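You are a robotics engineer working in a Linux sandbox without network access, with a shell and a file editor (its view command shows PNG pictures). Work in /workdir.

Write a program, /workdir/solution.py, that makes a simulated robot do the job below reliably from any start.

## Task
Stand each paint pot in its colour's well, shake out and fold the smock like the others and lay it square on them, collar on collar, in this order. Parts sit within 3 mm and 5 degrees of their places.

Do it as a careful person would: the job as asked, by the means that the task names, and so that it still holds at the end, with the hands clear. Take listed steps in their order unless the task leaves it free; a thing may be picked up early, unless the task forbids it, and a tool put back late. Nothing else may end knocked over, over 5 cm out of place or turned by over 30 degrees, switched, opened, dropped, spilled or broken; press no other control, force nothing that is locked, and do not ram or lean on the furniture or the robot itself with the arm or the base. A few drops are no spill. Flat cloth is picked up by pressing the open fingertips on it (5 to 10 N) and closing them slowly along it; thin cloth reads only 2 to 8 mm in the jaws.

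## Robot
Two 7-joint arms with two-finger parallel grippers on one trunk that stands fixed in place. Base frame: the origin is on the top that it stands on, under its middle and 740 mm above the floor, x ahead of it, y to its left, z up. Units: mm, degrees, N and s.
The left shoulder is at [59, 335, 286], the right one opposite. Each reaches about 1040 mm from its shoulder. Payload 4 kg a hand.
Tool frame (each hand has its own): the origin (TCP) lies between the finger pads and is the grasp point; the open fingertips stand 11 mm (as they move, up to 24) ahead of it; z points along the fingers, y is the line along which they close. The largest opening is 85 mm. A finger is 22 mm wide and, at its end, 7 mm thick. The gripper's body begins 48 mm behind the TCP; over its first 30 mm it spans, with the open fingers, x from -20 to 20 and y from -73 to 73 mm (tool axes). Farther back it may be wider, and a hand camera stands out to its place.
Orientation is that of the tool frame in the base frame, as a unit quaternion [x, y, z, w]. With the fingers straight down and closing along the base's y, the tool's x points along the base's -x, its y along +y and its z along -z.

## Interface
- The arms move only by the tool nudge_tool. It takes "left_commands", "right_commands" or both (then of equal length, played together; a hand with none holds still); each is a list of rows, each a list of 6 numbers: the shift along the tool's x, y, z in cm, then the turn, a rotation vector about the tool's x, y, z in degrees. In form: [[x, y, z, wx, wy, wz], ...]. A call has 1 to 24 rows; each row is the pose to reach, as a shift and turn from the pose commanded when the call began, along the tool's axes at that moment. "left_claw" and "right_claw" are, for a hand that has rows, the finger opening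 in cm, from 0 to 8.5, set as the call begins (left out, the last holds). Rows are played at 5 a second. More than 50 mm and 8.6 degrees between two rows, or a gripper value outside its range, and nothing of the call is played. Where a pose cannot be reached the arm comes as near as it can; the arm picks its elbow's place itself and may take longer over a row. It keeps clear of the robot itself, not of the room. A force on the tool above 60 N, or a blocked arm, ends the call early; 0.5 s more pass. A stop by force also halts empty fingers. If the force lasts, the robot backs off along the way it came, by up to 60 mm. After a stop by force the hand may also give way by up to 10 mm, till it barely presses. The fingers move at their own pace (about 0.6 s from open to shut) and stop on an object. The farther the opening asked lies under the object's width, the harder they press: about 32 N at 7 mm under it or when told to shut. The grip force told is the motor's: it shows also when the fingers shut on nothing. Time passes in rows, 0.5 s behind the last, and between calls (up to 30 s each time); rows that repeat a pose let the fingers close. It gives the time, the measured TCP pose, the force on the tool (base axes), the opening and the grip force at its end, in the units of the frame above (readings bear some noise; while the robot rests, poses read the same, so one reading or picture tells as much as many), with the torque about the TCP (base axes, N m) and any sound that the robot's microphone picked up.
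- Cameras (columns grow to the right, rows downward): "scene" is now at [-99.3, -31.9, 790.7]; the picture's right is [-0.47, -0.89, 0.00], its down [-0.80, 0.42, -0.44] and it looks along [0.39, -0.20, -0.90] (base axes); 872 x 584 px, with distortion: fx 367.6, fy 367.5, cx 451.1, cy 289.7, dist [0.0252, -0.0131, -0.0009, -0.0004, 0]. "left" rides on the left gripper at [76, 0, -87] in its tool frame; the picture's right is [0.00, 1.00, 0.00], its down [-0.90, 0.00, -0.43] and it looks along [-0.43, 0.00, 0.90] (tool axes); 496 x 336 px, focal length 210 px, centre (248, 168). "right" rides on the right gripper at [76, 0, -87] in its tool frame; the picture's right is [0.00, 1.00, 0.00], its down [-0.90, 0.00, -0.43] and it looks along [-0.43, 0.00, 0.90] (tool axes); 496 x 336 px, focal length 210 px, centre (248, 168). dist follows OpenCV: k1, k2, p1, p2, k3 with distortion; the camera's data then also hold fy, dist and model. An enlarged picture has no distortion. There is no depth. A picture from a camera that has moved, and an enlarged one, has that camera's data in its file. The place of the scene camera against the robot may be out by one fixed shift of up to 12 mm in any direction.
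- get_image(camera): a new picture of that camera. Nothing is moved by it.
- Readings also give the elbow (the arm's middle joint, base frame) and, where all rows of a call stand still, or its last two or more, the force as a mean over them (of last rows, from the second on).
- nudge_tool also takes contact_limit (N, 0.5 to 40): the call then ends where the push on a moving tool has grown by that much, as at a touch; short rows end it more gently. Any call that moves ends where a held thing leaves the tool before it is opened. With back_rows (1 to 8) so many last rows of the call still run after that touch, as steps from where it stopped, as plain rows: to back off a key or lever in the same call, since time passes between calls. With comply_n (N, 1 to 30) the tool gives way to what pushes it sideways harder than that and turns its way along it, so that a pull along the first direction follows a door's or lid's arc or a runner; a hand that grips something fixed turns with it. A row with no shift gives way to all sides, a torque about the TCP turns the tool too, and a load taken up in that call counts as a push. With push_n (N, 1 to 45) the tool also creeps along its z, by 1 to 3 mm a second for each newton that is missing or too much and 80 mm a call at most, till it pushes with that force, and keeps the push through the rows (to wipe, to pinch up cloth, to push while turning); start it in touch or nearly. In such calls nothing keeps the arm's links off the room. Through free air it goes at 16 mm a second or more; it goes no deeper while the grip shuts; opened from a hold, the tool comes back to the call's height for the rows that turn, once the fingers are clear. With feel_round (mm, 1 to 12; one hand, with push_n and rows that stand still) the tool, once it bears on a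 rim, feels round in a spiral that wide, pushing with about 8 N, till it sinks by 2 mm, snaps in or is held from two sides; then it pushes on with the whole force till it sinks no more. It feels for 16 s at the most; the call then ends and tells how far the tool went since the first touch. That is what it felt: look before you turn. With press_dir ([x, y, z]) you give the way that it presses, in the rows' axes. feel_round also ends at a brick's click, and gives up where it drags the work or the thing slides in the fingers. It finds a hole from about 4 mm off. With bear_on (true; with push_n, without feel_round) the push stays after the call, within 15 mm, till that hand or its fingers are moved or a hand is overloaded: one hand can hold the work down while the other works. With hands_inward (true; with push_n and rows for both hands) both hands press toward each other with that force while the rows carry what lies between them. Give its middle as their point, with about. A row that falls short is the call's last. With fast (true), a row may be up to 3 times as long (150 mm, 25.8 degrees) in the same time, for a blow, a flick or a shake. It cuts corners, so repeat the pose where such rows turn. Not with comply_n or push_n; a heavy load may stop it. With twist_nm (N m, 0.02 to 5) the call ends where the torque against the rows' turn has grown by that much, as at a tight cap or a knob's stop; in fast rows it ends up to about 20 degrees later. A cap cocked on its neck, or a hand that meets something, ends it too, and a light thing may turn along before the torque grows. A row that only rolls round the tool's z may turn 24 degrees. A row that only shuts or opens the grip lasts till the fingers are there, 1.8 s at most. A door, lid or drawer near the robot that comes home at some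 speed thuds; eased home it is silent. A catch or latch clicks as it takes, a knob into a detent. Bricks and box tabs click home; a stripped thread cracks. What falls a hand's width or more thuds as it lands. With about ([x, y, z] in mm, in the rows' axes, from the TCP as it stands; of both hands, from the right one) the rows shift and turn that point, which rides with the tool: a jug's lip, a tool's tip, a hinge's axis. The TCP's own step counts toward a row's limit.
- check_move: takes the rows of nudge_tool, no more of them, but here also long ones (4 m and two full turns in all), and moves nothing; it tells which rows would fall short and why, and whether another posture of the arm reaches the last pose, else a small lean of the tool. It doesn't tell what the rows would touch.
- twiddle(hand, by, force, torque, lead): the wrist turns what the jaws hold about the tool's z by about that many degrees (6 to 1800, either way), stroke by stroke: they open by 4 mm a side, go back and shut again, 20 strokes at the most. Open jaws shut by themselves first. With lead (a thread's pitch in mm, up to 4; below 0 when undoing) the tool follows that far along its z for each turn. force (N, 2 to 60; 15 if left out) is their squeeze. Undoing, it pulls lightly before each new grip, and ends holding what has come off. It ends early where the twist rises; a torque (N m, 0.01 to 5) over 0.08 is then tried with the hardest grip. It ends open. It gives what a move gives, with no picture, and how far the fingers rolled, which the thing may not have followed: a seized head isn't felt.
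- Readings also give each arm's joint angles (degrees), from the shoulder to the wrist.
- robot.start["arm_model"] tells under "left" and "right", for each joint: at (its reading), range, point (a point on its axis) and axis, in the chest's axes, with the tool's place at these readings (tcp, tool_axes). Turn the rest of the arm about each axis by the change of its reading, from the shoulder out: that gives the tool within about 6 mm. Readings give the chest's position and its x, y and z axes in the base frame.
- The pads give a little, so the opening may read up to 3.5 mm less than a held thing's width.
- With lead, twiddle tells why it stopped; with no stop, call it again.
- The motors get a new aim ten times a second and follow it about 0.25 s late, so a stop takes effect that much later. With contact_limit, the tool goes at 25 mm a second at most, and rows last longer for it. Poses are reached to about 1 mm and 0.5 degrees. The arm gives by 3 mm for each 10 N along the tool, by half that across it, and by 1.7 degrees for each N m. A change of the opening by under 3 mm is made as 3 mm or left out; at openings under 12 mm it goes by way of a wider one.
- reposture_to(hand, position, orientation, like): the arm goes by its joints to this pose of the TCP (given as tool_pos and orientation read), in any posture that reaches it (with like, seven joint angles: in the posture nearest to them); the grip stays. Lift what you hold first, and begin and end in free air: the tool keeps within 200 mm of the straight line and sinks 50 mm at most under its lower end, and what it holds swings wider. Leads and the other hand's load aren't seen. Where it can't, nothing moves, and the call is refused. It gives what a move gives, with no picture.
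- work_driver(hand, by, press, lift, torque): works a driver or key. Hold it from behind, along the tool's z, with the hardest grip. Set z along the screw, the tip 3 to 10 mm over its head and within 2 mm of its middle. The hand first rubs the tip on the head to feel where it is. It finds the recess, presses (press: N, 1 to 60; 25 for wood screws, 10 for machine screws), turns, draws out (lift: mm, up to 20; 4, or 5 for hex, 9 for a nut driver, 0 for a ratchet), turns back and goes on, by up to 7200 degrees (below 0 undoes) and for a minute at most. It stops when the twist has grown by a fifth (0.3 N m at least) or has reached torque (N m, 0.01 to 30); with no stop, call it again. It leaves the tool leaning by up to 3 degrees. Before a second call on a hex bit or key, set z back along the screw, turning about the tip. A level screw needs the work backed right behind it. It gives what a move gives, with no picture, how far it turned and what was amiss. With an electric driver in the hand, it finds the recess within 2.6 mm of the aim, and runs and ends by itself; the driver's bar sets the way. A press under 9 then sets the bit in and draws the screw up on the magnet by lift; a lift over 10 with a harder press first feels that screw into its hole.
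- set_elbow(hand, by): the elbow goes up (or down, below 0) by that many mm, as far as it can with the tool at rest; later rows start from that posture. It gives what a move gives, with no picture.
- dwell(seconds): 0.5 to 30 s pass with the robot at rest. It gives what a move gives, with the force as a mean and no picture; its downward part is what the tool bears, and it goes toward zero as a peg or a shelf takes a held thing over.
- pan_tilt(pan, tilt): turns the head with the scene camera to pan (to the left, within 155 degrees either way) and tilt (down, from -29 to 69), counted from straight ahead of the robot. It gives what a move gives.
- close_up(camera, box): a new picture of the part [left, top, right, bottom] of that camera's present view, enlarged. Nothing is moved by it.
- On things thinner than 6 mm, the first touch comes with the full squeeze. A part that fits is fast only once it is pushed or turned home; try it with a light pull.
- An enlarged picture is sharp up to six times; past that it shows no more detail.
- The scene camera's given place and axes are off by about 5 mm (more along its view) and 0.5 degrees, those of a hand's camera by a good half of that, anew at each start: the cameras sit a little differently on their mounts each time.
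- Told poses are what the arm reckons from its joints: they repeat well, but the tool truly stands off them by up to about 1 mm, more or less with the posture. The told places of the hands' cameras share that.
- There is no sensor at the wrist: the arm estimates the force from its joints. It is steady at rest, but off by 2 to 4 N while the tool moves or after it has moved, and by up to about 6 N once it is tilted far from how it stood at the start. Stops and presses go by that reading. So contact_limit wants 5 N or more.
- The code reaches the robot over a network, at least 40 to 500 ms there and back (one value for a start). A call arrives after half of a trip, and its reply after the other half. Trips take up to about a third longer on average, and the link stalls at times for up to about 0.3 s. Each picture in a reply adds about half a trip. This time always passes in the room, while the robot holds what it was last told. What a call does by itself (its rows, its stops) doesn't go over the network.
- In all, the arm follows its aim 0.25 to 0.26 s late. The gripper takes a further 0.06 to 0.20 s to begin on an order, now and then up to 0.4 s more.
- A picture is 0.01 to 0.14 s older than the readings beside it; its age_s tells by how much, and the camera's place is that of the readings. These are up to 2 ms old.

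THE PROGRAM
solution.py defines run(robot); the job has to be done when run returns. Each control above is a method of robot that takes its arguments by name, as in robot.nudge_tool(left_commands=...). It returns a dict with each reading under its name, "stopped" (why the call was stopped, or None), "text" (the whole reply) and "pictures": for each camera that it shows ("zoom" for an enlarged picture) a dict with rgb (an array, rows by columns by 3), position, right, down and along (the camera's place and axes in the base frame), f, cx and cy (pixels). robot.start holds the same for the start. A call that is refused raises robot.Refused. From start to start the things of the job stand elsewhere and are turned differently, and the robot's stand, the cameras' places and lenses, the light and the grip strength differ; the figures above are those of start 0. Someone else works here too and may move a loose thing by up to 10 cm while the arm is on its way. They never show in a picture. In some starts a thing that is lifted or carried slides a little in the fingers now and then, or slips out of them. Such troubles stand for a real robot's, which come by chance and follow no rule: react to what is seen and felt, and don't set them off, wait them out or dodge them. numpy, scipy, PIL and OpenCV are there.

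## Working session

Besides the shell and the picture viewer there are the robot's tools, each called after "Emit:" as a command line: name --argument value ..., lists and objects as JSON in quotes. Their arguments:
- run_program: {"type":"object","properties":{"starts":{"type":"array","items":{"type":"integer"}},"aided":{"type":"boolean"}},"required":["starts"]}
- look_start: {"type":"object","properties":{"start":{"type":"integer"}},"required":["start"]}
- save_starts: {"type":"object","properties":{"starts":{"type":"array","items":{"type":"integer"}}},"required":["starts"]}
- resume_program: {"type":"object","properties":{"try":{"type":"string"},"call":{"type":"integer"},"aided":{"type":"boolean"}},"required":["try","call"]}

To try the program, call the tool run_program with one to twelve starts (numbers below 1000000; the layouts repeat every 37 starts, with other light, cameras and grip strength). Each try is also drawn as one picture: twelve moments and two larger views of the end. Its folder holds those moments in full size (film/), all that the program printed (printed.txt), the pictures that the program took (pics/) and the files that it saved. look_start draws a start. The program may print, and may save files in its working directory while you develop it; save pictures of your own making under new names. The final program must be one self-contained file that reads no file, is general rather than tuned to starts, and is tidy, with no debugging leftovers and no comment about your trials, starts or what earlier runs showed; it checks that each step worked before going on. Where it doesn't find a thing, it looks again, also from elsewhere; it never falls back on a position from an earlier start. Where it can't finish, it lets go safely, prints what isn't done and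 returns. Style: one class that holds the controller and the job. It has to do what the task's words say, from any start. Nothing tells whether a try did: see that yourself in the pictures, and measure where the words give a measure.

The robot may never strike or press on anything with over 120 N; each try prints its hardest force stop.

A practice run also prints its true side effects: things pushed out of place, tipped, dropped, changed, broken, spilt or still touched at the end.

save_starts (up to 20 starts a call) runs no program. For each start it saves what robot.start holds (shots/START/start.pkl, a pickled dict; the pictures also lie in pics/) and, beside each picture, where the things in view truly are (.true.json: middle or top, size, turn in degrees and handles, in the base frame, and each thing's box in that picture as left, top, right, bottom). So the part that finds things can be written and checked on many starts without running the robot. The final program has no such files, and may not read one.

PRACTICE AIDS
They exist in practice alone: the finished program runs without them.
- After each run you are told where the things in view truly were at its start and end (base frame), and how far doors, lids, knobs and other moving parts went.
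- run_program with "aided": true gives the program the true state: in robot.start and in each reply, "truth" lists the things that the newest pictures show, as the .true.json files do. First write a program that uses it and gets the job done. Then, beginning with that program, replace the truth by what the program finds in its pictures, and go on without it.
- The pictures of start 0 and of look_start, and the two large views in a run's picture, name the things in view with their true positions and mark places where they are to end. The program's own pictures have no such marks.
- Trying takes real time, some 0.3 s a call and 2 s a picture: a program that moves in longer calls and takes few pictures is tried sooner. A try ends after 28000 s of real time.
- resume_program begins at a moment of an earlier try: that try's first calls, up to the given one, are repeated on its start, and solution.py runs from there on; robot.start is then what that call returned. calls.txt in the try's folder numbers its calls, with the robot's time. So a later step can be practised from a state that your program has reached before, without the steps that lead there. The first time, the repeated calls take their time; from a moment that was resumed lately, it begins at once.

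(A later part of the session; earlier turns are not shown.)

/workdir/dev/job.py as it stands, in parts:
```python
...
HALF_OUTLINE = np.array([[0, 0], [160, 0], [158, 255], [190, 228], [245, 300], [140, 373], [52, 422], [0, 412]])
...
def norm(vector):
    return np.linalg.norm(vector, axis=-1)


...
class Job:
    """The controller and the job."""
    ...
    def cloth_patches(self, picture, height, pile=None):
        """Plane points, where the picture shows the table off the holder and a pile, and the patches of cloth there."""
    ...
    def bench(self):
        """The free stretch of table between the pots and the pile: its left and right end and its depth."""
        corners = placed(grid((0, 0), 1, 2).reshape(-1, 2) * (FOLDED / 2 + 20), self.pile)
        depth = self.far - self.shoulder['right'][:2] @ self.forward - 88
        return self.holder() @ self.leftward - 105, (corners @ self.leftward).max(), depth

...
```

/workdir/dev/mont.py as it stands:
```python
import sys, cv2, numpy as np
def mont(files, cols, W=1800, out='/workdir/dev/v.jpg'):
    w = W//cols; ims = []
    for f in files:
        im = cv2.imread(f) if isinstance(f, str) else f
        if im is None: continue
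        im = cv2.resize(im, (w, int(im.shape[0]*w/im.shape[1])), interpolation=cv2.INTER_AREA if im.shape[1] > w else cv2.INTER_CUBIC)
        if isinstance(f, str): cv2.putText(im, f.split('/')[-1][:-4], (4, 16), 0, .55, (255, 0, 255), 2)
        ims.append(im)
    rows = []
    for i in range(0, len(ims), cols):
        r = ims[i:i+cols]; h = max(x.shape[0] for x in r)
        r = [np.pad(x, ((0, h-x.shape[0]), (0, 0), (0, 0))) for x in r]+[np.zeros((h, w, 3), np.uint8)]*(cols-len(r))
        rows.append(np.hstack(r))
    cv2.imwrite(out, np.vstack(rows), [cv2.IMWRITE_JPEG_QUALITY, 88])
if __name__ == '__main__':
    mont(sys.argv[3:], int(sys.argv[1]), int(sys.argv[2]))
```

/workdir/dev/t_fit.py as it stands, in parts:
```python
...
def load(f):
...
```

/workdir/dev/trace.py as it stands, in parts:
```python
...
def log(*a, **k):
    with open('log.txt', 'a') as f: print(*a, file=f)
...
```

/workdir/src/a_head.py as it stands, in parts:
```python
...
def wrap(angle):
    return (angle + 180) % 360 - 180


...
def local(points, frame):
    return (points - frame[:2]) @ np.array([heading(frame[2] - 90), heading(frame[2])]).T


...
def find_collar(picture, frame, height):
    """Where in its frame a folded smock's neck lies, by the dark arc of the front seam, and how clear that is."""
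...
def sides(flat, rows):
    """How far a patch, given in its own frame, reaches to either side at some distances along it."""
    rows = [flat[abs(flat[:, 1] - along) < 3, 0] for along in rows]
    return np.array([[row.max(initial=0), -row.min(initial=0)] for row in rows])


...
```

View /workdir/dev/v1.jpg

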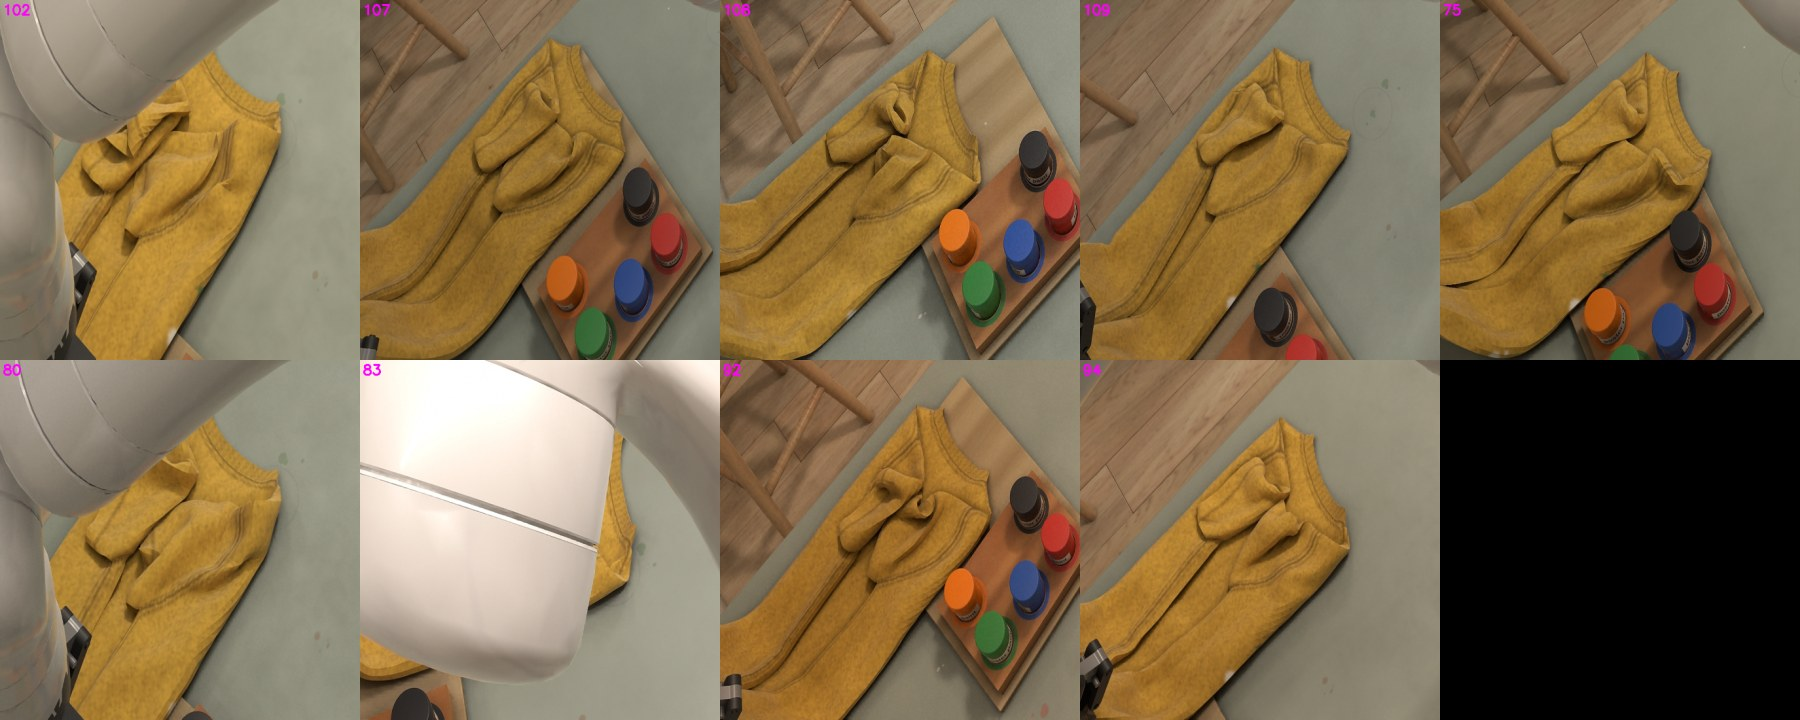

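View /workdir/dev/v2.jpg

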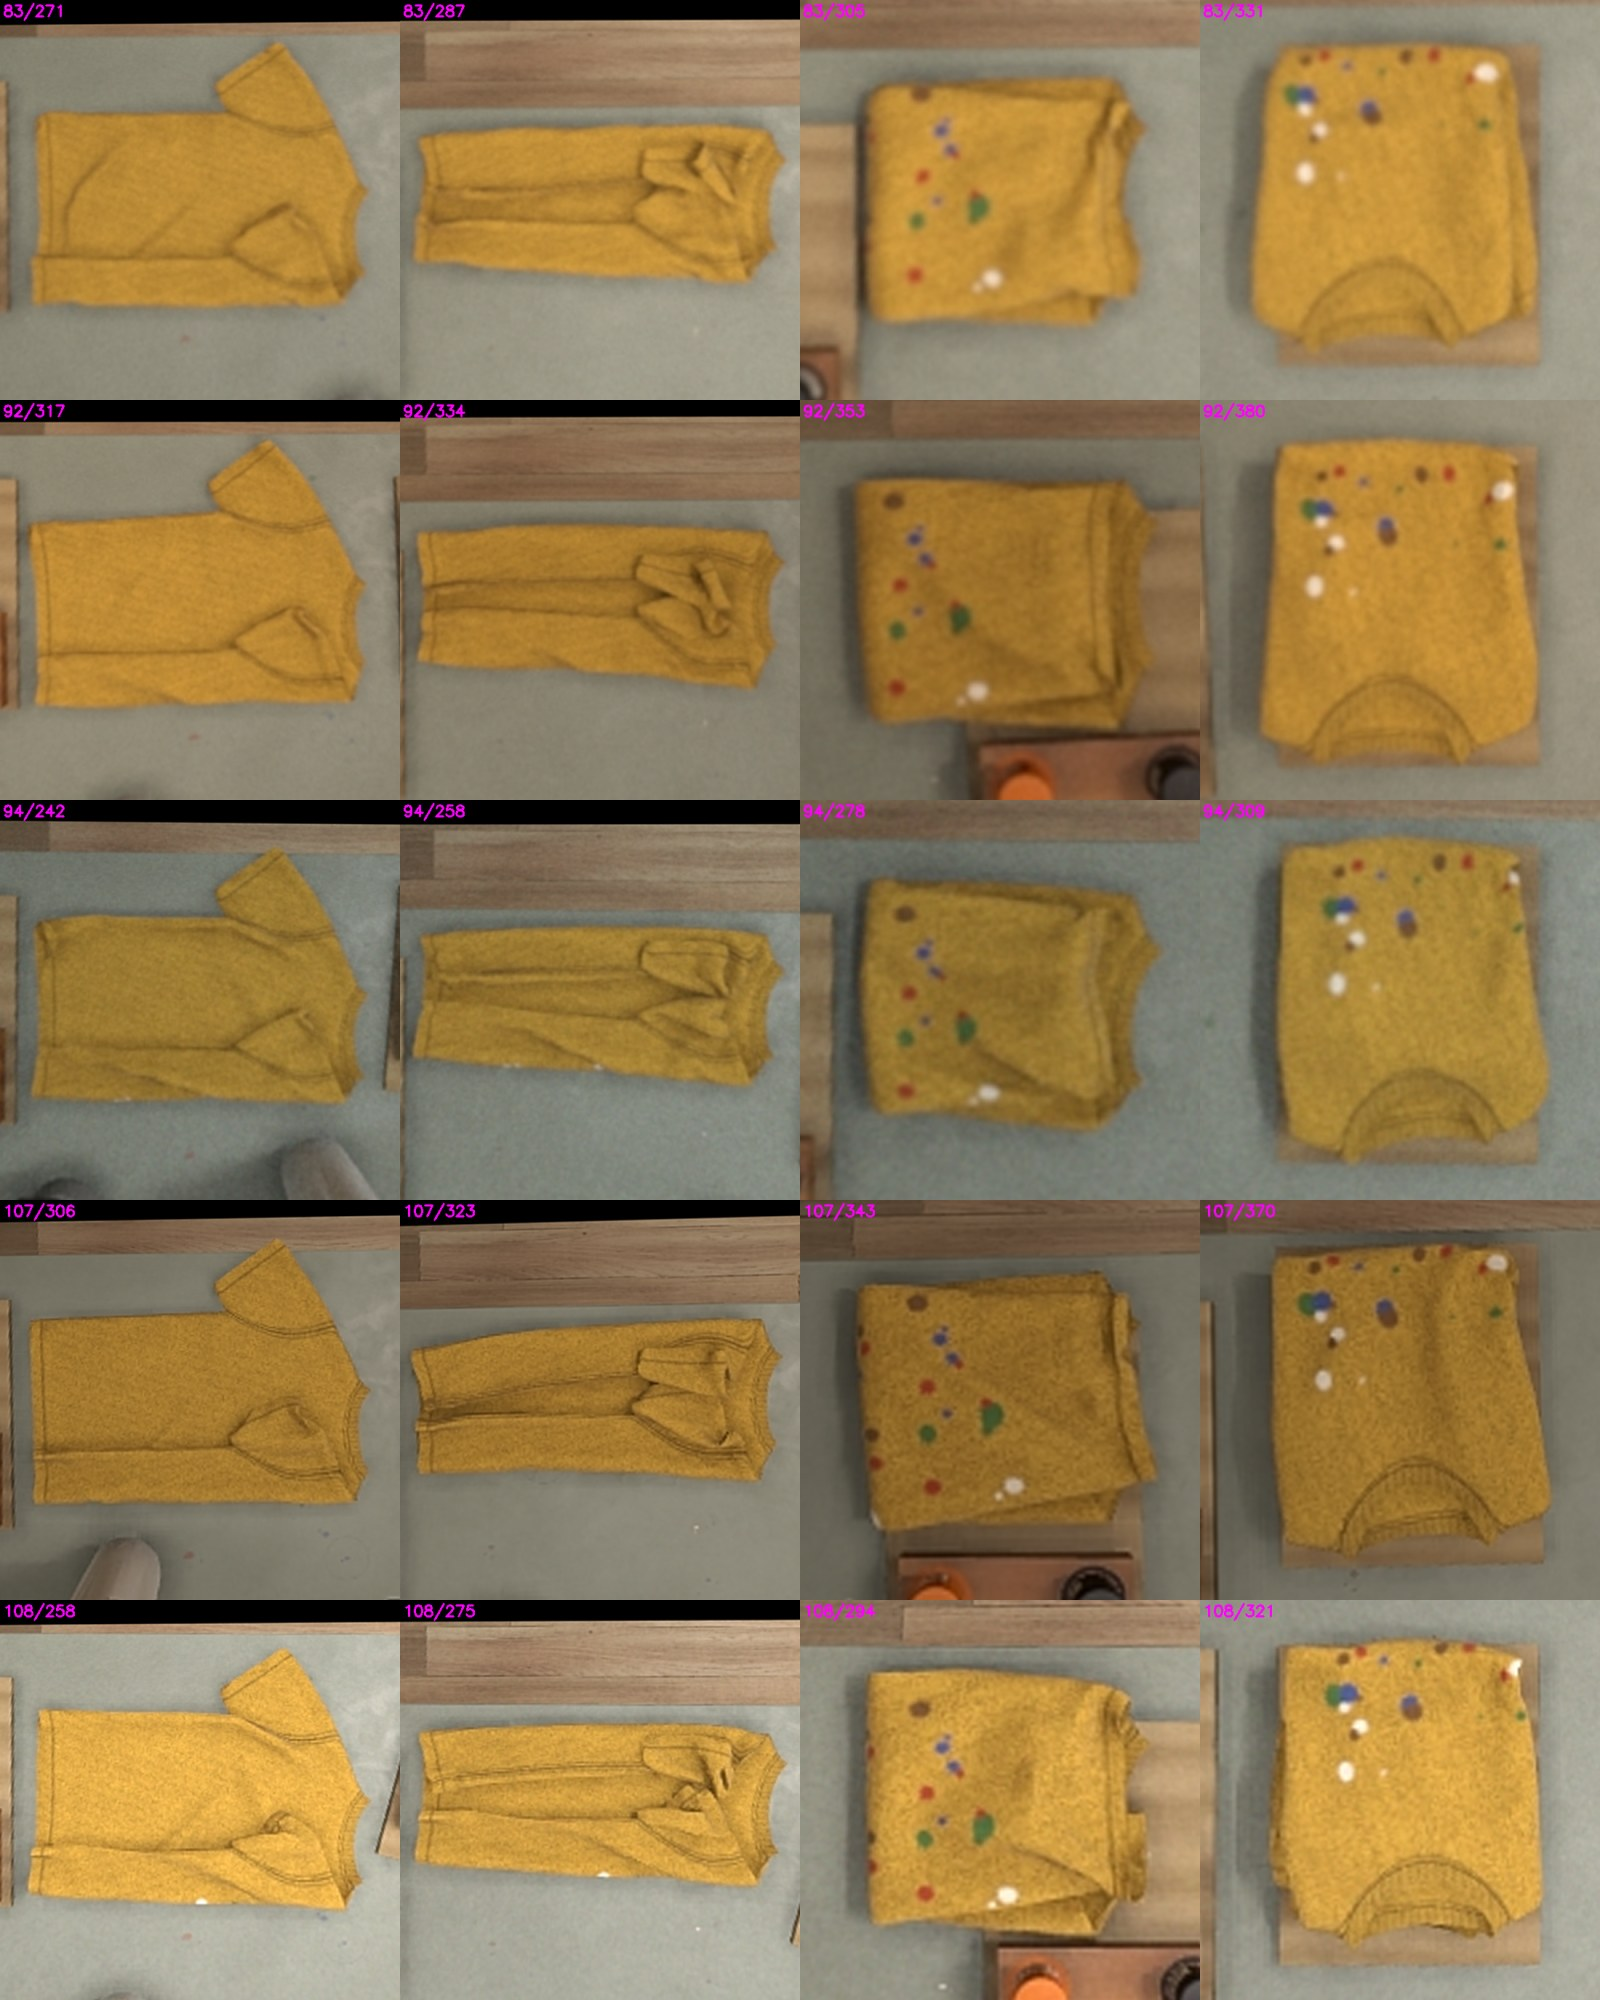

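```bash
cd /workdir/dev; cat > t_bias.py <<'E'
from t_fit import *
np.set_printoptions(precision=0,suppress=True,linewidth=200)
R=[]
for pat in sys.argv[1:]:
  for f in sorted(glob.glob('/workdir/runs/'+pat+'/*_final.pkl')):
    j,p=load(f); n=int(f.split('/')[-1].split('_')[0])
    ms=[m for m in glob.glob(f.rsplit('/',1)[0]+'/memo_*') if int(m.split('_')[-1][:-4])<n]
    pile=pickle.load(open(max(ms,key=lambda m:int(m.split('_')[-1][:-4])),'rb'))['pile']
    points,_,patches=j.cloth_patches(p,68)
    flat=local(points[patches[0]],pile)
    e=sides(flat,range(-85,100,5)); w=e.sum(1); mid=(e[:,0]-e[:,1])/2
    neck,cl=find_collar(p,pile,68)
    sm=[t for t in p['truth'] or [] if 'own_corners' in t]
    tn=local(np.array(sm[0]['neck'][:2]),pile) if sm else np.full(2,np.nan)
    r=np.r_[mid[:4].mean(),mid[16:20].mean(),mid[28:33].mean(),neck,tn,w[:4].mean(),w[28:33].mean(),flat[:,1].min()+114.5,flat[:,1].max()-114.5]
    R.append(r)
    print(f[14:-10],'mid fold/mid/collar',r[:3],'neck',neck,'true',tn,'w',r[7:9],'ends',r[9:], sm[0].get('size') if sm else '', 'layout',int(f.split('start')[1].split('/')[0])%37)
print(np.nanmean(R,0).round(1).tolist(),np.nanstd(R,0).round(1).tolist())
E
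python t_bias.py '044_*' '045_*' '046_*'; python - <<'E'
import pickle,glob
p=pickle.load(open(glob.glob('/workdir/runs/046_start107/*_final.pkl')[0],'rb'))
for t in p['truth']: print(t)
E
```

```text
045_start37/301 mid fold/mid/collar [-2. -1. -4.] neck [  6. 105.] true [ 12. 104.] w [188. 202.] ends [ 2. -5.] None layout 0
045_start41/391 mid fold/mid/collar [ 4. -2. -5.] neck [ -6. 113.] true [ -5. 108.] w [169. 187.] ends [1. 6.] None layout 4
045_start46/285 mid fold/mid/collar [10.  6.  3.] neck [ 16. 103.] true [22. 98.] w [176. 213.] ends [ 2. -8.] None layout 9
045_start57/351 mid fold/mid/collar [ 8. 11.  9.] neck [ 22. 107.] true [ 24. 101.] w [176. 199.] ends [-7. -2.] None layout 20
045_start59/341 mid fold/mid/collar [ 6.  4. -0.] neck [52. 79.] true [43. 90.] w [177. 200.] ends [ -5. -15.] None layout 22
045_start61/288 mid fold/mid/collar [ 4.  6. -1.] neck [-10. 113.] true [ -6. 105.] w [180. 196.] ends [2. 8.] None layout 24
045_start68/331 mid fold/mid/collar [ 0.  0. -2.] neck [-8. 93.] true [-3. 92.] w [197. 207.] ends [ -5. -15.] None layout 31
045_start70/311 mid fold/mid/collar [-2. -2. -3.] neck [  4. 103.] true [ 9. 95.] w [192. 200.] ends [ -1. -14.] None layout 33
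045_start72/382 mid fold/mid/collar [ -4. -12. -15.] neck [-20. 109.] true [-10. 103.] w [188. 199.] ends [-0.  5.] None layout 35
045_start73/299 mid fold/mid/collar [-1. -0. -5.] neck [-14. 101.] true [-10.  99.] w [187. 193.] ends [ -3. -10.] None layout 36
046_start102/308 mid fold/mid/collar [-2. -4. -7.] neck [-14. 105.] true [ -7. 101.] w [188. 196.] ends [-2. -6.] None layout 28
046_start107/370 mid fold/mid/collar [ 0. -3. -8.] neck [-12. 111.] true [ -7. 105.] w [186. 202.] ends [-2.  5.] None layout 33
046_start108/321 mid fold/mid/collar [-2. -3. -8.] neck [-22. 105.] true [-12.  95.] w [183. 194.] ends [-6. -7.] None layout 34
046_start109/291 mid fold/mid/collar [ 1. -4. -5.] neck [-14. 115.] true [-14. 109.] w [166. 188.] ends [1. 6.] None layout 35
046_start75/361 mid fold/mid/collar [ 7.  1. -1.] neck [  2. 109.] true [  8. 101.] w [176. 201.] ends [-1. -5.] None layout 1
046_start80/372 mid fold/mid/collar [ 4. -1. -4.] neck [ 0. 95.] true [ 8. 94.] w [173. 190.] ends [ -4. -10.] None layout 6
046_start83/331 mid fold/mid/collar [7. 4. 5.] neck [ 14. 107.] true [ 17. 106.] w [186. 212.] ends [-1. -2.] None layout 9
046_start92/380 mid fold/mid/collar [9. 0. 1.] neck [  6. 119.] true [  9. 118.] w [172. 203.] ends [-4.  7.] None layout 18
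046_start94/309 mid fold/mid/collar [ -1.  -4. -10.] neck [-18. 115.] true [-11. 106.] w [183. 198.] ends [-6.  5.] None layout 20
[2.5, -0.2, -3.1, -0.8, 105.6, 3.6, 101.6, 181.1, 198.8, -2.1, -3.1] [4.2, 4.7, 5.4, 17.6, 9.0, 14.9, 6.5, 8.2, 6.9, 2.8, 7.7]
{'name': 'paint pot', 'centre': [158.0, -143.0, 40.0], 'size': [38.0, 38.0, 45.0], 'yaw': -136.0, 'tilt': 0, 'foot_top_z': [17.0, 62.0]}
{'name': 'paint pot', 'centre': [159.0, -85.0, 40.0], 'size': [38.0, 38.0, 45.0], 'yaw': 112.0, 'tilt': 0, 'foot_top_z': [17.0, 62.0]}
{'name': 'paint pot', 'centre': [160.0, -28.0, 40.0], 'size': [38.0, 38.0, 45.0], 'yaw': -81.0, 'tilt': 0, 'foot_top_z': [17.0, 62.0]}
{'name': 'paint pot', 'centre': [217.0, -144.0, 40.0], 'size': [38.0, 38.0, 45.0], 'yaw': -135.0, 'tilt': 0, 'foot_top_z': [17.0, 62.0]}
{'name': 'paint pot', 'centre': [220.0, -28.0, 40.0], 'size': [38.0, 38.0, 45.0], 'yaw': 162.0, 'tilt': 0, 'foot_top_z': [17.0, 62.0]}
{'name': 'yellow painting smock', 'centre': [343.0, -346.0, 64.0], 'corners': [[445.0, -427.0, 74.0], [442.0, -256.0, 71.0], [230.0, -259.0, 65.0], [250.0, -454.0, 70.0]], 'top_z': 83.0, 'own_corners': [[240.0, -418.0, 57.0], [260.0, -296.0, 61.0], [275.0, -289.0, 71.0], [283.0, -349.0, 57.0]], 'lies_open': 0.29, 'neck': [231.0, -357.0, 52.0]}
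{'name': 'folded smock', 'centre': [336.0, -345.0, 40.0], 'size': [189.0, 229.0, 21.0], 'yaw': 91.0, 'tilt': 0, 'foot_top_z': [30.0, 51.0]}
{'name': 'folded smock', 'centre': [326.0, -350.0, 19.0], 'size': [189.0, 229.0, 21.0], 'yaw': 89.0, 'tilt': 0, 'foot_top_z': [7.0, 31.0]}
```

```bash
cd /workdir/dev; grep -E "NOTE" ../runs/046_start96/log.txt | sed -n 1,200p | cut -c1-260 | tail -42; cat t_sleeve.py | head -40
```

```text
NOTE route black 15.80912528328023 right [array([282.1, 124.9,  11.9, 284.6,  -8.8,  33.9]), array([324.4, 169.1,  27.6,  60. ,  27.5,  47.6]), 38, False]
NOTE pot black [315.4 169.1  44. ] 0.96 [316.1 174.9  33.9  83.4] 0.38
NOTE route black 4.313475441550724 right [array([315.4, 167.1,  27.2,  90. ,  -0. , -10. ]), array([ 212.7, -143.4,   44.7,   45. ,   -7.1,   -7.1]), 38, True]
NOTE ring black [ 130.8 -155.    27. ] 0.91 0.81
NOTE held black [-1.  0.] 0.31
NOTE rim black [ 1.4  0.4  7.2  0.1 -0.9 -2.8]
NOTE seat black [-0.4 -1.2 -0.3  0.2 -1.7 -2.7]
NOTE seated black [-4.2  1.5 -1.2] 0.82 0.17
NOTE seated black [-5.3  1.5 -5. ] 0.8 0.12
NOTE pile [ 287.5 -760.4  172.9] (182.70315551757812, 218.0530548095703)
NOTE fit [  127.1 -1151.6   105.8] [325.1 193.2] misfit 11.8 hem 184 neck 137 area 293 [ 6.8 90.8 37.1 32.3 -4.5] True False
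NOTE pinch {'right': array([ -92.8, -956.6,    7. , -121.7,   -0. ,   -0. ])}
NOTE pinch {'left': array([ 384.1, -257.1,    7. ,  261.6,   -0. ,   -0. ])}
NOTE span 528.5788988479145
NOTE fit [  29.5 -310.2  315.8] [-151.2  177.8] misfit 3.8 hem -91 neck 206 area 854 [ -1.2 156.  106.   -5.8  -1.2] True False
NOTE pinch {'left': array([ 145.8, -221.8,    7. ,  300.8,   12.3,  -20.6]), 'right': array([ 406.8, -404.4,    7. ,  280.8,    0. ,   -0. ])}
NOTE span 352.7775416145045
NOTE fit [ 209.8 -210.4  274.5] [-146.   180.8] misfit 3.6 hem 63 neck 78 area 1049 [ -1.4   2.3  -4.2 -12.5  -0.4] True True
NOTE pinch {'left': array([ 349.2, -208.3,    7. ,  274.5,    0. ,   -0. ]), 'right': array([ 441.9, -542.8,    7. ,  239.5,   -0. ,   -0. ])}
NOTE span 358.65557488816086
NOTE fit [ 250.3 -204.   277.5] [-159.1  181.2] misfit 2.3 hem 89 neck 130 area 1123 [ -2.7  -3.7  30.3 -10.8   0.3] False True
NOTE pinch {'right': array([ 397.5, -196.5,    7. ,  259.4,   -0. ,   -0. ])}
NOTE pinch {'left': array([ 376.6, -278.6,    7. ,  261.3,   -0. ,   -0. ])}
NOTE span 487.05965552589765
NOTE fit [  21.6 -622.6   39.8] [-163.6  177.2] misfit 5.4 hem -94 neck 196 area 866 [  0.4 158.7  95.7 -13.5   8.2] True False
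NOTE pinch {'right': array([ 406. , -598.4,    7. ,  -14.2,    0. ,   -0. ])}
NOTE pinch {'left': array([ 339.1, -247.8,    7. ,  267.3,   -0. ,   -0. ])}
NOTE span 527.0963996880638
NOTE fit [  21.4 -318.3  321. ] [-129.2  180.8] misfit 4.0 hem -93 neck 214 area 876 [ -1.  157.7 114.  -14.3  -1.5] True False
NOTE pinch {'left': array([ 146.6, -222.9,    7. ,  306. ,   14.1,  -19.4]), 'right': array([ 407.4, -377.7,    7. ,  286. ,    0. ,   -0. ])}
NOTE span 325.4491708444061
NOTE fit [ 221.9 -208.2  273. ] [-186.6  176.8] misfit 4.4 hem 49 neck 83 area 1006 [-0.6 15.5 -8.9  0.2  4.4] False False
NOTE pinch {'left': array([ 362.1, -210.4,    7. ,  273. ,    0. ,   -0. ]), 'right': array([ 444.8, -545.8,    7. ,  238. ,   -0. ,   -0. ])}
NOTE span 360.4690693849563
NOTE fit [ 254.1 -206.1  273.8] [-174.3  179.2] misfit 3.0 hem 84 neck 111 area 1111 [ -2.   -8.6  11.2 -10.8  -2.2] True True
NOTE pinch {'right': array([ 398. , -209.6,    7. ,  258.9,   -0. ,   -0. ])}
NOTE pinch {'left': array([ 326.5, -326. ,    7. ,  269.1,   -0.1,   -8. ])}
NOTE span 456.25062889769856
NOTE fit [  22.  -623.5   46.5] [-91.3 183.8] misfit 6.3 hem -92 neck 194 area 895 [  1.3 156.8  93.8 -12.4   6.1] True False
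NOTE pinch {'right': array([ 403.2, -557.8,    7. ,   -7.8,    0. ,   -0. ])}
NOTE pinch {'left': array([ 269.7, -274.8,    7. ,  277.2,    0. ,   -0. ])}
NOTE span 527.3716319571276
from t_fit import *
import re
from multiprocessing import Pool
def one(a):
    f,line=a
    j,p=load(f)
    points,known,patches=j.cloth_patches(p,8,p['pile'])
    cells=points[patches[0]]; outline=outline_of(points,known,patches[0])
    frame,crease,misfit=fit_smock(outline,straight_side(cells,bearing(-j.forward)))
    side = min((1, -1), key=lambda s: mirrored(placed([[160 * s, 0], [190 * s, 338]], frame), *crease)[1].max())
    sl=placed(np.linspace(HALF_OUTLINE[3:5],HALF_OUTLINE[4:6],6).reshape(-1,2)*[side,1],frame)
    d=norm(sl[:,None]-outline).min(1)
    return len(cells)*9//100,round(misfit,1),round(d.mean()),round(d.max()),round(wrap(frame[2]-bearing(-j.leftward))),f[14:-10]
jobs=[]
for d in sorted(glob.glob('/workdir/runs/04[345]_*')):
    n=0
    for l in open(d+'/log.txt'):
        m=re.match(r'\[(\d+)\] get_image',l)
        if m: n=int(m.group(1))
        m=re.search(r'^NOTE fit.*area (\d+)',l)
        if m and 400<int(m.group(1))<965: jobs.append((f'{d}/{n:03d}_smock.pkl',l))
with Pool(6) as P:
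    for r in sorted(P.map(one,jobs)): print(r)
```

```bash
cd /workdir/dev; cat > t_lays.py <<'E'
from t_fit import *
import re
rows=[]
for pat in sys.argv[1:]:
 for d in sorted(glob.glob('/workdir/runs/'+pat)):
    j=Job.__new__(Job); j.__dict__.update(pickle.load(open(sorted(glob.glob(d+'/memo_*.pkl'))[-1],'rb')))
    pile=None; frame=None; grips=None; span=None; k=0
    for l in open(d+'/log.txt'):
        if l.startswith('NOTE pile') and pile is None: pile=np.array(re.findall(r'-?[\d.]+',l.split(']')[0]),float)
        if l.startswith('NOTE pinch'):
            a=[np.array(x.split(','),float) for x in re.findall(r'array\(\[(.*?)\]\)',l)]
            grips=a if len(a)==2 else None
        if l.startswith('NOTE span'): span=float(l.split()[-1])
        if l.startswith('NOTE folded'): grips=None
        if l.startswith('NOTE fit'):
            v=[np.array(x.split(),float) for x in re.findall(r'\[(.*?)\]',l)]
            m=re.search(r'misfit (\S+) hem (\S+) neck (\S+)',l); up=l.split()[-2]=='True'; taut=l.split()[-1]=='True'
            k=k+1 if grips else 0
            if grips and taut:
                g=local(grips[1][:2],frame); g0=local(grips[0][:2],frame)
                j.pile=pile; left,right,depth=j.bench()
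                tw=[wrap(grips[0][3]-frame[2]+90)%180-90, wrap(grips[1][3]-frame[2]+90)%180-90]
                rows.append((k,up,float(m[2]),float(m[3]),v[2][4]+5.5,abs(g[0]),g[1],left-right,depth))
                print(d[-12:],'lay',k,'up ' if up else 'DOWN','hem',m[2],'neck',m[3],'misfit',m[1],'tuck %.0f'%(v[2][3]+17),'wr %.1f'%(v[2][4]+5.5),'sleeve',abs(g).round(),'corner',abs(g0).round(),'tw',np.round(tw),'span %.0f'%span,'bench %.0f depth %.0f'%(left-right,depth))
            frame=v[0]
E
python t_lays.py '046_*' | sort -k4,4 -k8,8n
```

```text
046_start109 lay 2 DOWN hem 86 neck 75 misfit 3.5 tuck 5 wr 2.2 sleeve [203. 347.] corner [138.  11.] tw [  0. -35.] span 351 bench 484 depth 331
046_start102 lay 2 DOWN hem 77 neck 81 misfit 3.8 tuck 5 wr 3.2 sleeve [196. 336.] corner [92. 16.] tw [  0. -35.] span 352 bench 471 depth 580
046_start105 lay 2 DOWN hem 85 neck 82 misfit 4.4 tuck 22 wr 2.4 sleeve [203. 346.] corner [128.  12.] tw [  0. -35.] span 359 bench 503 depth 429
/046_start82 lay 3 DOWN hem 86 neck 84 misfit 2.6 tuck 2 wr 7.6 sleeve [203. 346.] corner [146.   8.] tw [  0. -35.] span 358 bench 486 depth 332
/046_start82 lay 5 DOWN hem 83 neck 84 misfit 4.4 tuck 18 wr 7.7 sleeve [201. 343.] corner [142.   7.] tw [  0. -35.] span 360 bench 486 depth 332
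/046_start80 lay 6 DOWN hem 93 neck 85 misfit 4.5 tuck 5 wr 2.8 sleeve [200. 342.] corner [146.   9.] tw [  0. -35.] span 351 bench 428 depth 580
046_start105 lay 4 DOWN hem 90 neck 87 misfit 5.0 tuck 27 wr 4.6 sleeve [200. 342.] corner [138.   6.] tw [  0. -35.] span 358 bench 503 depth 429
046_start105 lay 6 DOWN hem 88 neck 87 misfit 6.2 tuck 12 wr 13.2 sleeve [200. 342.] corner [144.   6.] tw [  0. -35.] span 359 bench 503 depth 429
/046_start82 lay 7 DOWN hem 61 neck 88 misfit 4.3 tuck 8 wr 9.0 sleeve [193. 333.] corner [141.  13.] tw [  0. -35.] span 356 bench 486 depth 332
/046_start75 lay 4 DOWN hem 98 neck 89 misfit 3.9 tuck 2 wr 1.9 sleeve [200. 341.] corner [121.  19.] tw [  0. -35.] span 359 bench 490 depth 419
/046_start82 lay 1 DOWN hem 55 neck 89 misfit 4.4 tuck 4 wr 5.7 sleeve [197. 338.] corner [169.  22.] tw [  0. -35.] span 359 bench 486 depth 332
/046_start94 lay 2 DOWN hem 75 neck 89 misfit 3.2 tuck 6 wr 2.4 sleeve [202. 345.] corner [123.  14.] tw [  0. -35.] span 358 bench 475 depth 334
/046_start75 lay 6 DOWN hem 82 neck 90 misfit 3.8 tuck 4 wr 5.2 sleeve [201. 343.] corner [150.  12.] tw [  0. -35.] span 357 bench 490 depth 419
046_start108 lay 4 DOWN hem 84 neck 90 misfit 3.5 tuck 2 wr 2.8 sleeve [202. 344.] corner [145.  12.] tw [  0. -35.] span 358 bench 468 depth 428
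/046_start82 lay 1 DOWN hem 5 neck 94 misfit 4.8 tuck 9 wr 10.6 sleeve [196. 337.] corner [125.  11.] tw [ 60. -35.] span 358 bench 486 depth 332
046_start107 lay 2 DOWN hem 77 neck 97 misfit 3.5 tuck 2 wr 2.2 sleeve [205. 348.] corner [138.  15.] tw [  0. -35.] span 358 bench 509 depth 330
/046_start83 lay 2 DOWN hem 88 neck 99 misfit 3.5 tuck 4 wr 5.4 sleeve [201. 344.] corner [136.  10.] tw [  0. -35.] span 356 bench 523 depth 431
/046_start92 lay 2 DOWN hem 77 neck 102 misfit 3.2 tuck 7 wr 2.3 sleeve [202. 344.] corner [127.  14.] tw [  0. -35.] span 358 bench 481 depth 426
046_start108 lay 2 DOWN hem 88 neck 105 misfit 3.4 tuck 4 wr 2.6 sleeve [205. 349.] corner [135.  17.] tw [  0. -35.] span 358 bench 468 depth 428
/046_start80 lay 4 DOWN hem 102 neck 109 misfit 4.1 tuck 2 wr 3.8 sleeve [199. 341.] corner [150.  32.] tw [  0. -35.] span 349 bench 428 depth 580
/046_start96 lay 2 DOWN hem 89 neck 130 misfit 2.3 tuck 6 wr 5.8 sleeve [205. 350.] corner [139.   9.] tw [  0. -35.] span 359 bench 426 depth 326
/046_start82 lay 6 up  hem 85 neck 56 misfit 5.2 tuck 47 wr 5.4 sleeve [197. 338.] corner [150.  17.] tw [  0. -35.] span 359 bench 486 depth 332
046_start105 lay 5 up  hem 84 neck 60 misfit 4.7 tuck 4 wr 3.2 sleeve [200. 343.] corner [138.  13.] tw [  0. -35.] span 355 bench 503 depth 429
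046_start105 lay 3 up  hem 85 neck 69 misfit 3.8 tuck 1 wr 3.2 sleeve [199. 340.] corner [145.  15.] tw [  0. -35.] span 353 bench 503 depth 429
/046_start94 lay 1 up  hem 59 neck 70 misfit 5.8 tuck 10 wr 7.8 sleeve [194. 333.] corner [152.  16.] tw [  0. -35.] span 356 bench 475 depth 334
/046_start80 lay 5 up  hem 83 neck 72 misfit 3.7 tuck 1 wr 2.8 sleeve [201. 344.] corner [144.   7.] tw [  0. -35.] span 358 bench 428 depth 580
/046_start83 lay 1 up  hem 56 neck 72 misfit 5.5 tuck 19 wr 6.9 sleeve [192. 330.] corner [113.  52.] tw [  0. -35.] span 343 bench 523 depth 431
/046_start75 lay 5 up  hem 83 neck 74 misfit 3.3 tuck 1 wr 7.5 sleeve [203. 347.] corner [145.  12.] tw [  0. -35.] span 358 bench 490 depth 419
046_start108 lay 1 up  hem 59 neck 76 misfit 5.3 tuck 9 wr 3.7 sleeve [191. 330.] corner [163.  42.] tw [  0. -35.] span 355 bench 468 depth 428
046_start108 lay 3 up  hem 73 neck 76 misfit 5.1 tuck 28 wr 3.3 sleeve [201. 343.] corner [141.  10.] tw [  0. -35.] span 358 bench 468 depth 428
046_start107 lay 1 up  hem 59 neck 77 misfit 4.1 tuck 9 wr 6.0 sleeve [196. 336.] corner [158.  16.] tw [ 15. -35.] span 358 bench 509 depth 330
046_start109 lay 1 up  hem 79 neck 77 misfit 3.9 tuck 3 wr 2.5 sleeve [196. 336.] corner [149.  13.] tw [  0. -35.] span 354 bench 484 depth 331
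/046_start92 lay 1 up  hem 65 neck 78 misfit 6.2 tuck 11 wr 7.0 sleeve [196. 336.] corner [144.  38.] tw [  0. -35.] span 348 bench 481 depth 426
/046_start96 lay 1 up  hem 63 neck 78 misfit 3.6 tuck 4 wr 5.1 sleeve [196. 336.] corner [144.  22.] tw [-15. -35.] span 353 bench 426 depth 326
/046_start82 lay 2 up  hem 75 neck 79 misfit 4.0 tuck 1 wr 2.7 sleeve [203. 346.] corner [138.   8.] tw [  0. -35.] span 358 bench 486 depth 332
046_start105 lay 1 up  hem 66 neck 79 misfit 5.6 tuck 7 wr 2.7 sleeve [194. 333.] corner [148.  41.] tw [  0. -35.] span 357 bench 503 depth 429
/046_start80 lay 1 up  hem 33 neck 81 misfit 8.4 tuck 40 wr 11.1 sleeve [197. 337.] corner [158.  27.] tw [  0. -35.] span 354 bench 428 depth 580
046_start105 lay 7 up  hem 69 neck 81 misfit 5.6 tuck 35 wr 9.8 sleeve [195. 335.] corner [151.  35.] tw [  0. -35.] span 359 bench 503 depth 429
/046_start80 lay 3 up  hem 86 neck 84 misfit 4.4 tuck 4 wr 11.7 sleeve [198. 339.] corner [143.  19.] tw [  0. -35.] span 358 bench 428 depth 580
/046_start82 lay 4 up  hem 79 neck 90 misfit 3.2 tuck 2 wr 2.7 sleeve [198. 338.] corner [138.  10.] tw [  0. -35.] span 358 bench 486 depth 332
/046_start96 lay 2 up  hem 84 neck 111 misfit 3.0 tuck 6 wr 3.3 sleeve [205. 349.] corner [140.  10.] tw [  0. -35.] span 360 bench 426 depth 326
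```

```bash
cd /workdir/dev; python - <<'E'
import pickle,glob
from job import *
F=np.vstack([HALF_OUTLINE,HALF_OUTLINE[::-1]*[-1,1]]).astype(np.float32)
print(cv2.contourArea(F))
for s in (107,96,83):
  for f in sorted(glob.glob(f'/workdir/runs/046_start{s}/*_*.pkl')):
    if 'memo' in f: continue
    p=pickle.load(open(f,'rb'))
    for t in p['truth'] or []:
        if 'lies_open' in t: print(f[18:],t['lies_open'],end=' | ')
  print()
for f in sorted(glob.glob('/workdir/runs/04[56]_*/*_final.pkl')):
    p=pickle.load(open(f,'rb'))
    t=[t for t in p['truth'] if 'lies_open' in t][0]; c=np.array(t['corners'])[:,:2]
    top=max([t for t in p['truth'] if t['name']=='folded smock'],key=lambda t:t['centre'][2])
    print(f[14:-10],norm(c-np.roll(c,1,0)).round(),t['lies_open'],t['top_z'],(np.array(t['centre'])-top['centre']).round())
E
cat full.py; nproc
```

```text
140007.0
start107/231_pile.pkl 0.2 | start107/235_smock.pkl 0.2 | start107/245_tail.pkl 0.29 | start107/263_smock.pkl 0.6 | start107/284_smock.pkl 0.69 | start107/306_smock.pkl 0.75 | start107/323_smock.pkl 0.51 | start107/335_trail.pkl 0.42 | start107/343_smock.pkl 0.27 | start107/346_pile.pkl 0.27 | start107/354_pile.pkl 0.27 | start107/357_smock.pkl 0.27 | start107/370_final.pkl 0.29 | start107/381_pile.pkl 0.3 | 
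start96/266_pile.pkl 0.2 | start96/272_smock.pkl 0.2 | start96/283_tail.pkl 0.35 | start96/301_smock.pkl 0.59 | start96/323_smock.pkl 0.72 | start96/345_smock.pkl 0.79 | start96/357_tail.pkl 0.32 | start96/376_smock.pkl 0.61 | start96/388_tail.pkl 0.35 | start96/407_smock.pkl 0.61 | start96/429_smock.pkl 0.69 | start96/450_smock.pkl 0.77 | start96/462_tail.pkl 0.3 | start96/481_smock.pkl 0.63 | start96/493_tail.pkl 0.41 | start96/511_smock.pkl 0.67 | 
start83/199_pile.pkl 0.21 | start83/203_smock.pkl 0.21 | start83/215_tail.pkl 0.28 | start83/232_smock.pkl 0.55 | start83/252_smock.pkl 0.67 | start83/271_smock.pkl 0.75 | start83/287_smock.pkl 0.49 | start83/298_trail.pkl 0.42 | start83/305_smock.pkl 0.26 | start83/307_pile.pkl 0.26 | start83/314_pile.pkl 0.26 | start83/316_smock.pkl 0.26 | start83/331_final.pkl 0.3 | start83/342_pile.pkl 0.3 | start83/371_tail.pkl 0.22 | start83/389_smock.pkl 0.44 | start83/401_tail.pkl 0.34 | start83/420_smock.pkl 0.35 | 
045_start37/301 [184. 172. 200. 202.] 0.29 89.0 [11. -2. 22.]
045_start41/391 [178. 160. 219. 180.] 0.28 90.0 [10.  1. 26.]
045_start46/285 [180. 169. 197. 218.] 0.3 86.0 [12.  8. 22.]
045_start57/351 [164. 211. 178. 203.] 0.29 87.0 [14.  7. 24.]
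045_start59/341 [176. 166. 201. 192.] 0.28 91.0 [20.  8. 24.]
045_start61/288 [204. 168. 212. 177.] 0.29 88.0 [ 2.  6. 25.]
045_start68/331 [185. 178. 193. 203.] 0.29 85.0 [17. -3. 22.]
045_start70/311 [187. 183. 206. 201.] 0.29 89.0 [14. -4. 24.]
045_start72/382 [183. 173. 207. 186.] 0.28 85.0 [  8. -10.  24.]
045_start73/299 [194. 176. 205. 189.] 0.28 89.0 [13. -4. 25.]
046_start102/308 [184. 182. 209. 192.] 0.29 87.0 [17. 15. 44.]
046_start107/370 [197. 171. 212. 196.] 0.29 83.0 [ 7. -1. 24.]
046_start108/321 [180. 173. 209. 180.] 0.29 89.0 [15. -3. 24.]
046_start109/291 [192. 166. 208. 185.] 0.27 92.0 [ 5. -4. 26.]
046_start75/361 [192. 161. 209. 201.] 0.29 89.0 [10.  3. 25.]
046_start80/372 [185. 166. 209. 188.] 0.26 84.0 [13. 12. 24.]
046_start83/331 [188. 167. 205. 213.] 0.3 83.0 [12. 10. 23.]
046_start92/380 [200. 174. 217. 207.] 0.31 85.0 [13.  0. 24.]
046_start94/309 [195. 165. 213. 189.] 0.3 88.0 [12. -6. 25.]
ATTEMPTS = 2
class Late(Exception): pass
class Timed(Traced):
    def memo(s):
        if time.time() - s.t0 > 2900: raise Late()
        super().memo()
def run(robot):
    j = Timed(robot)
    try: j.run()
    except Late: print('LATE')
    log('TRUTH end', j.truth)
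2
```

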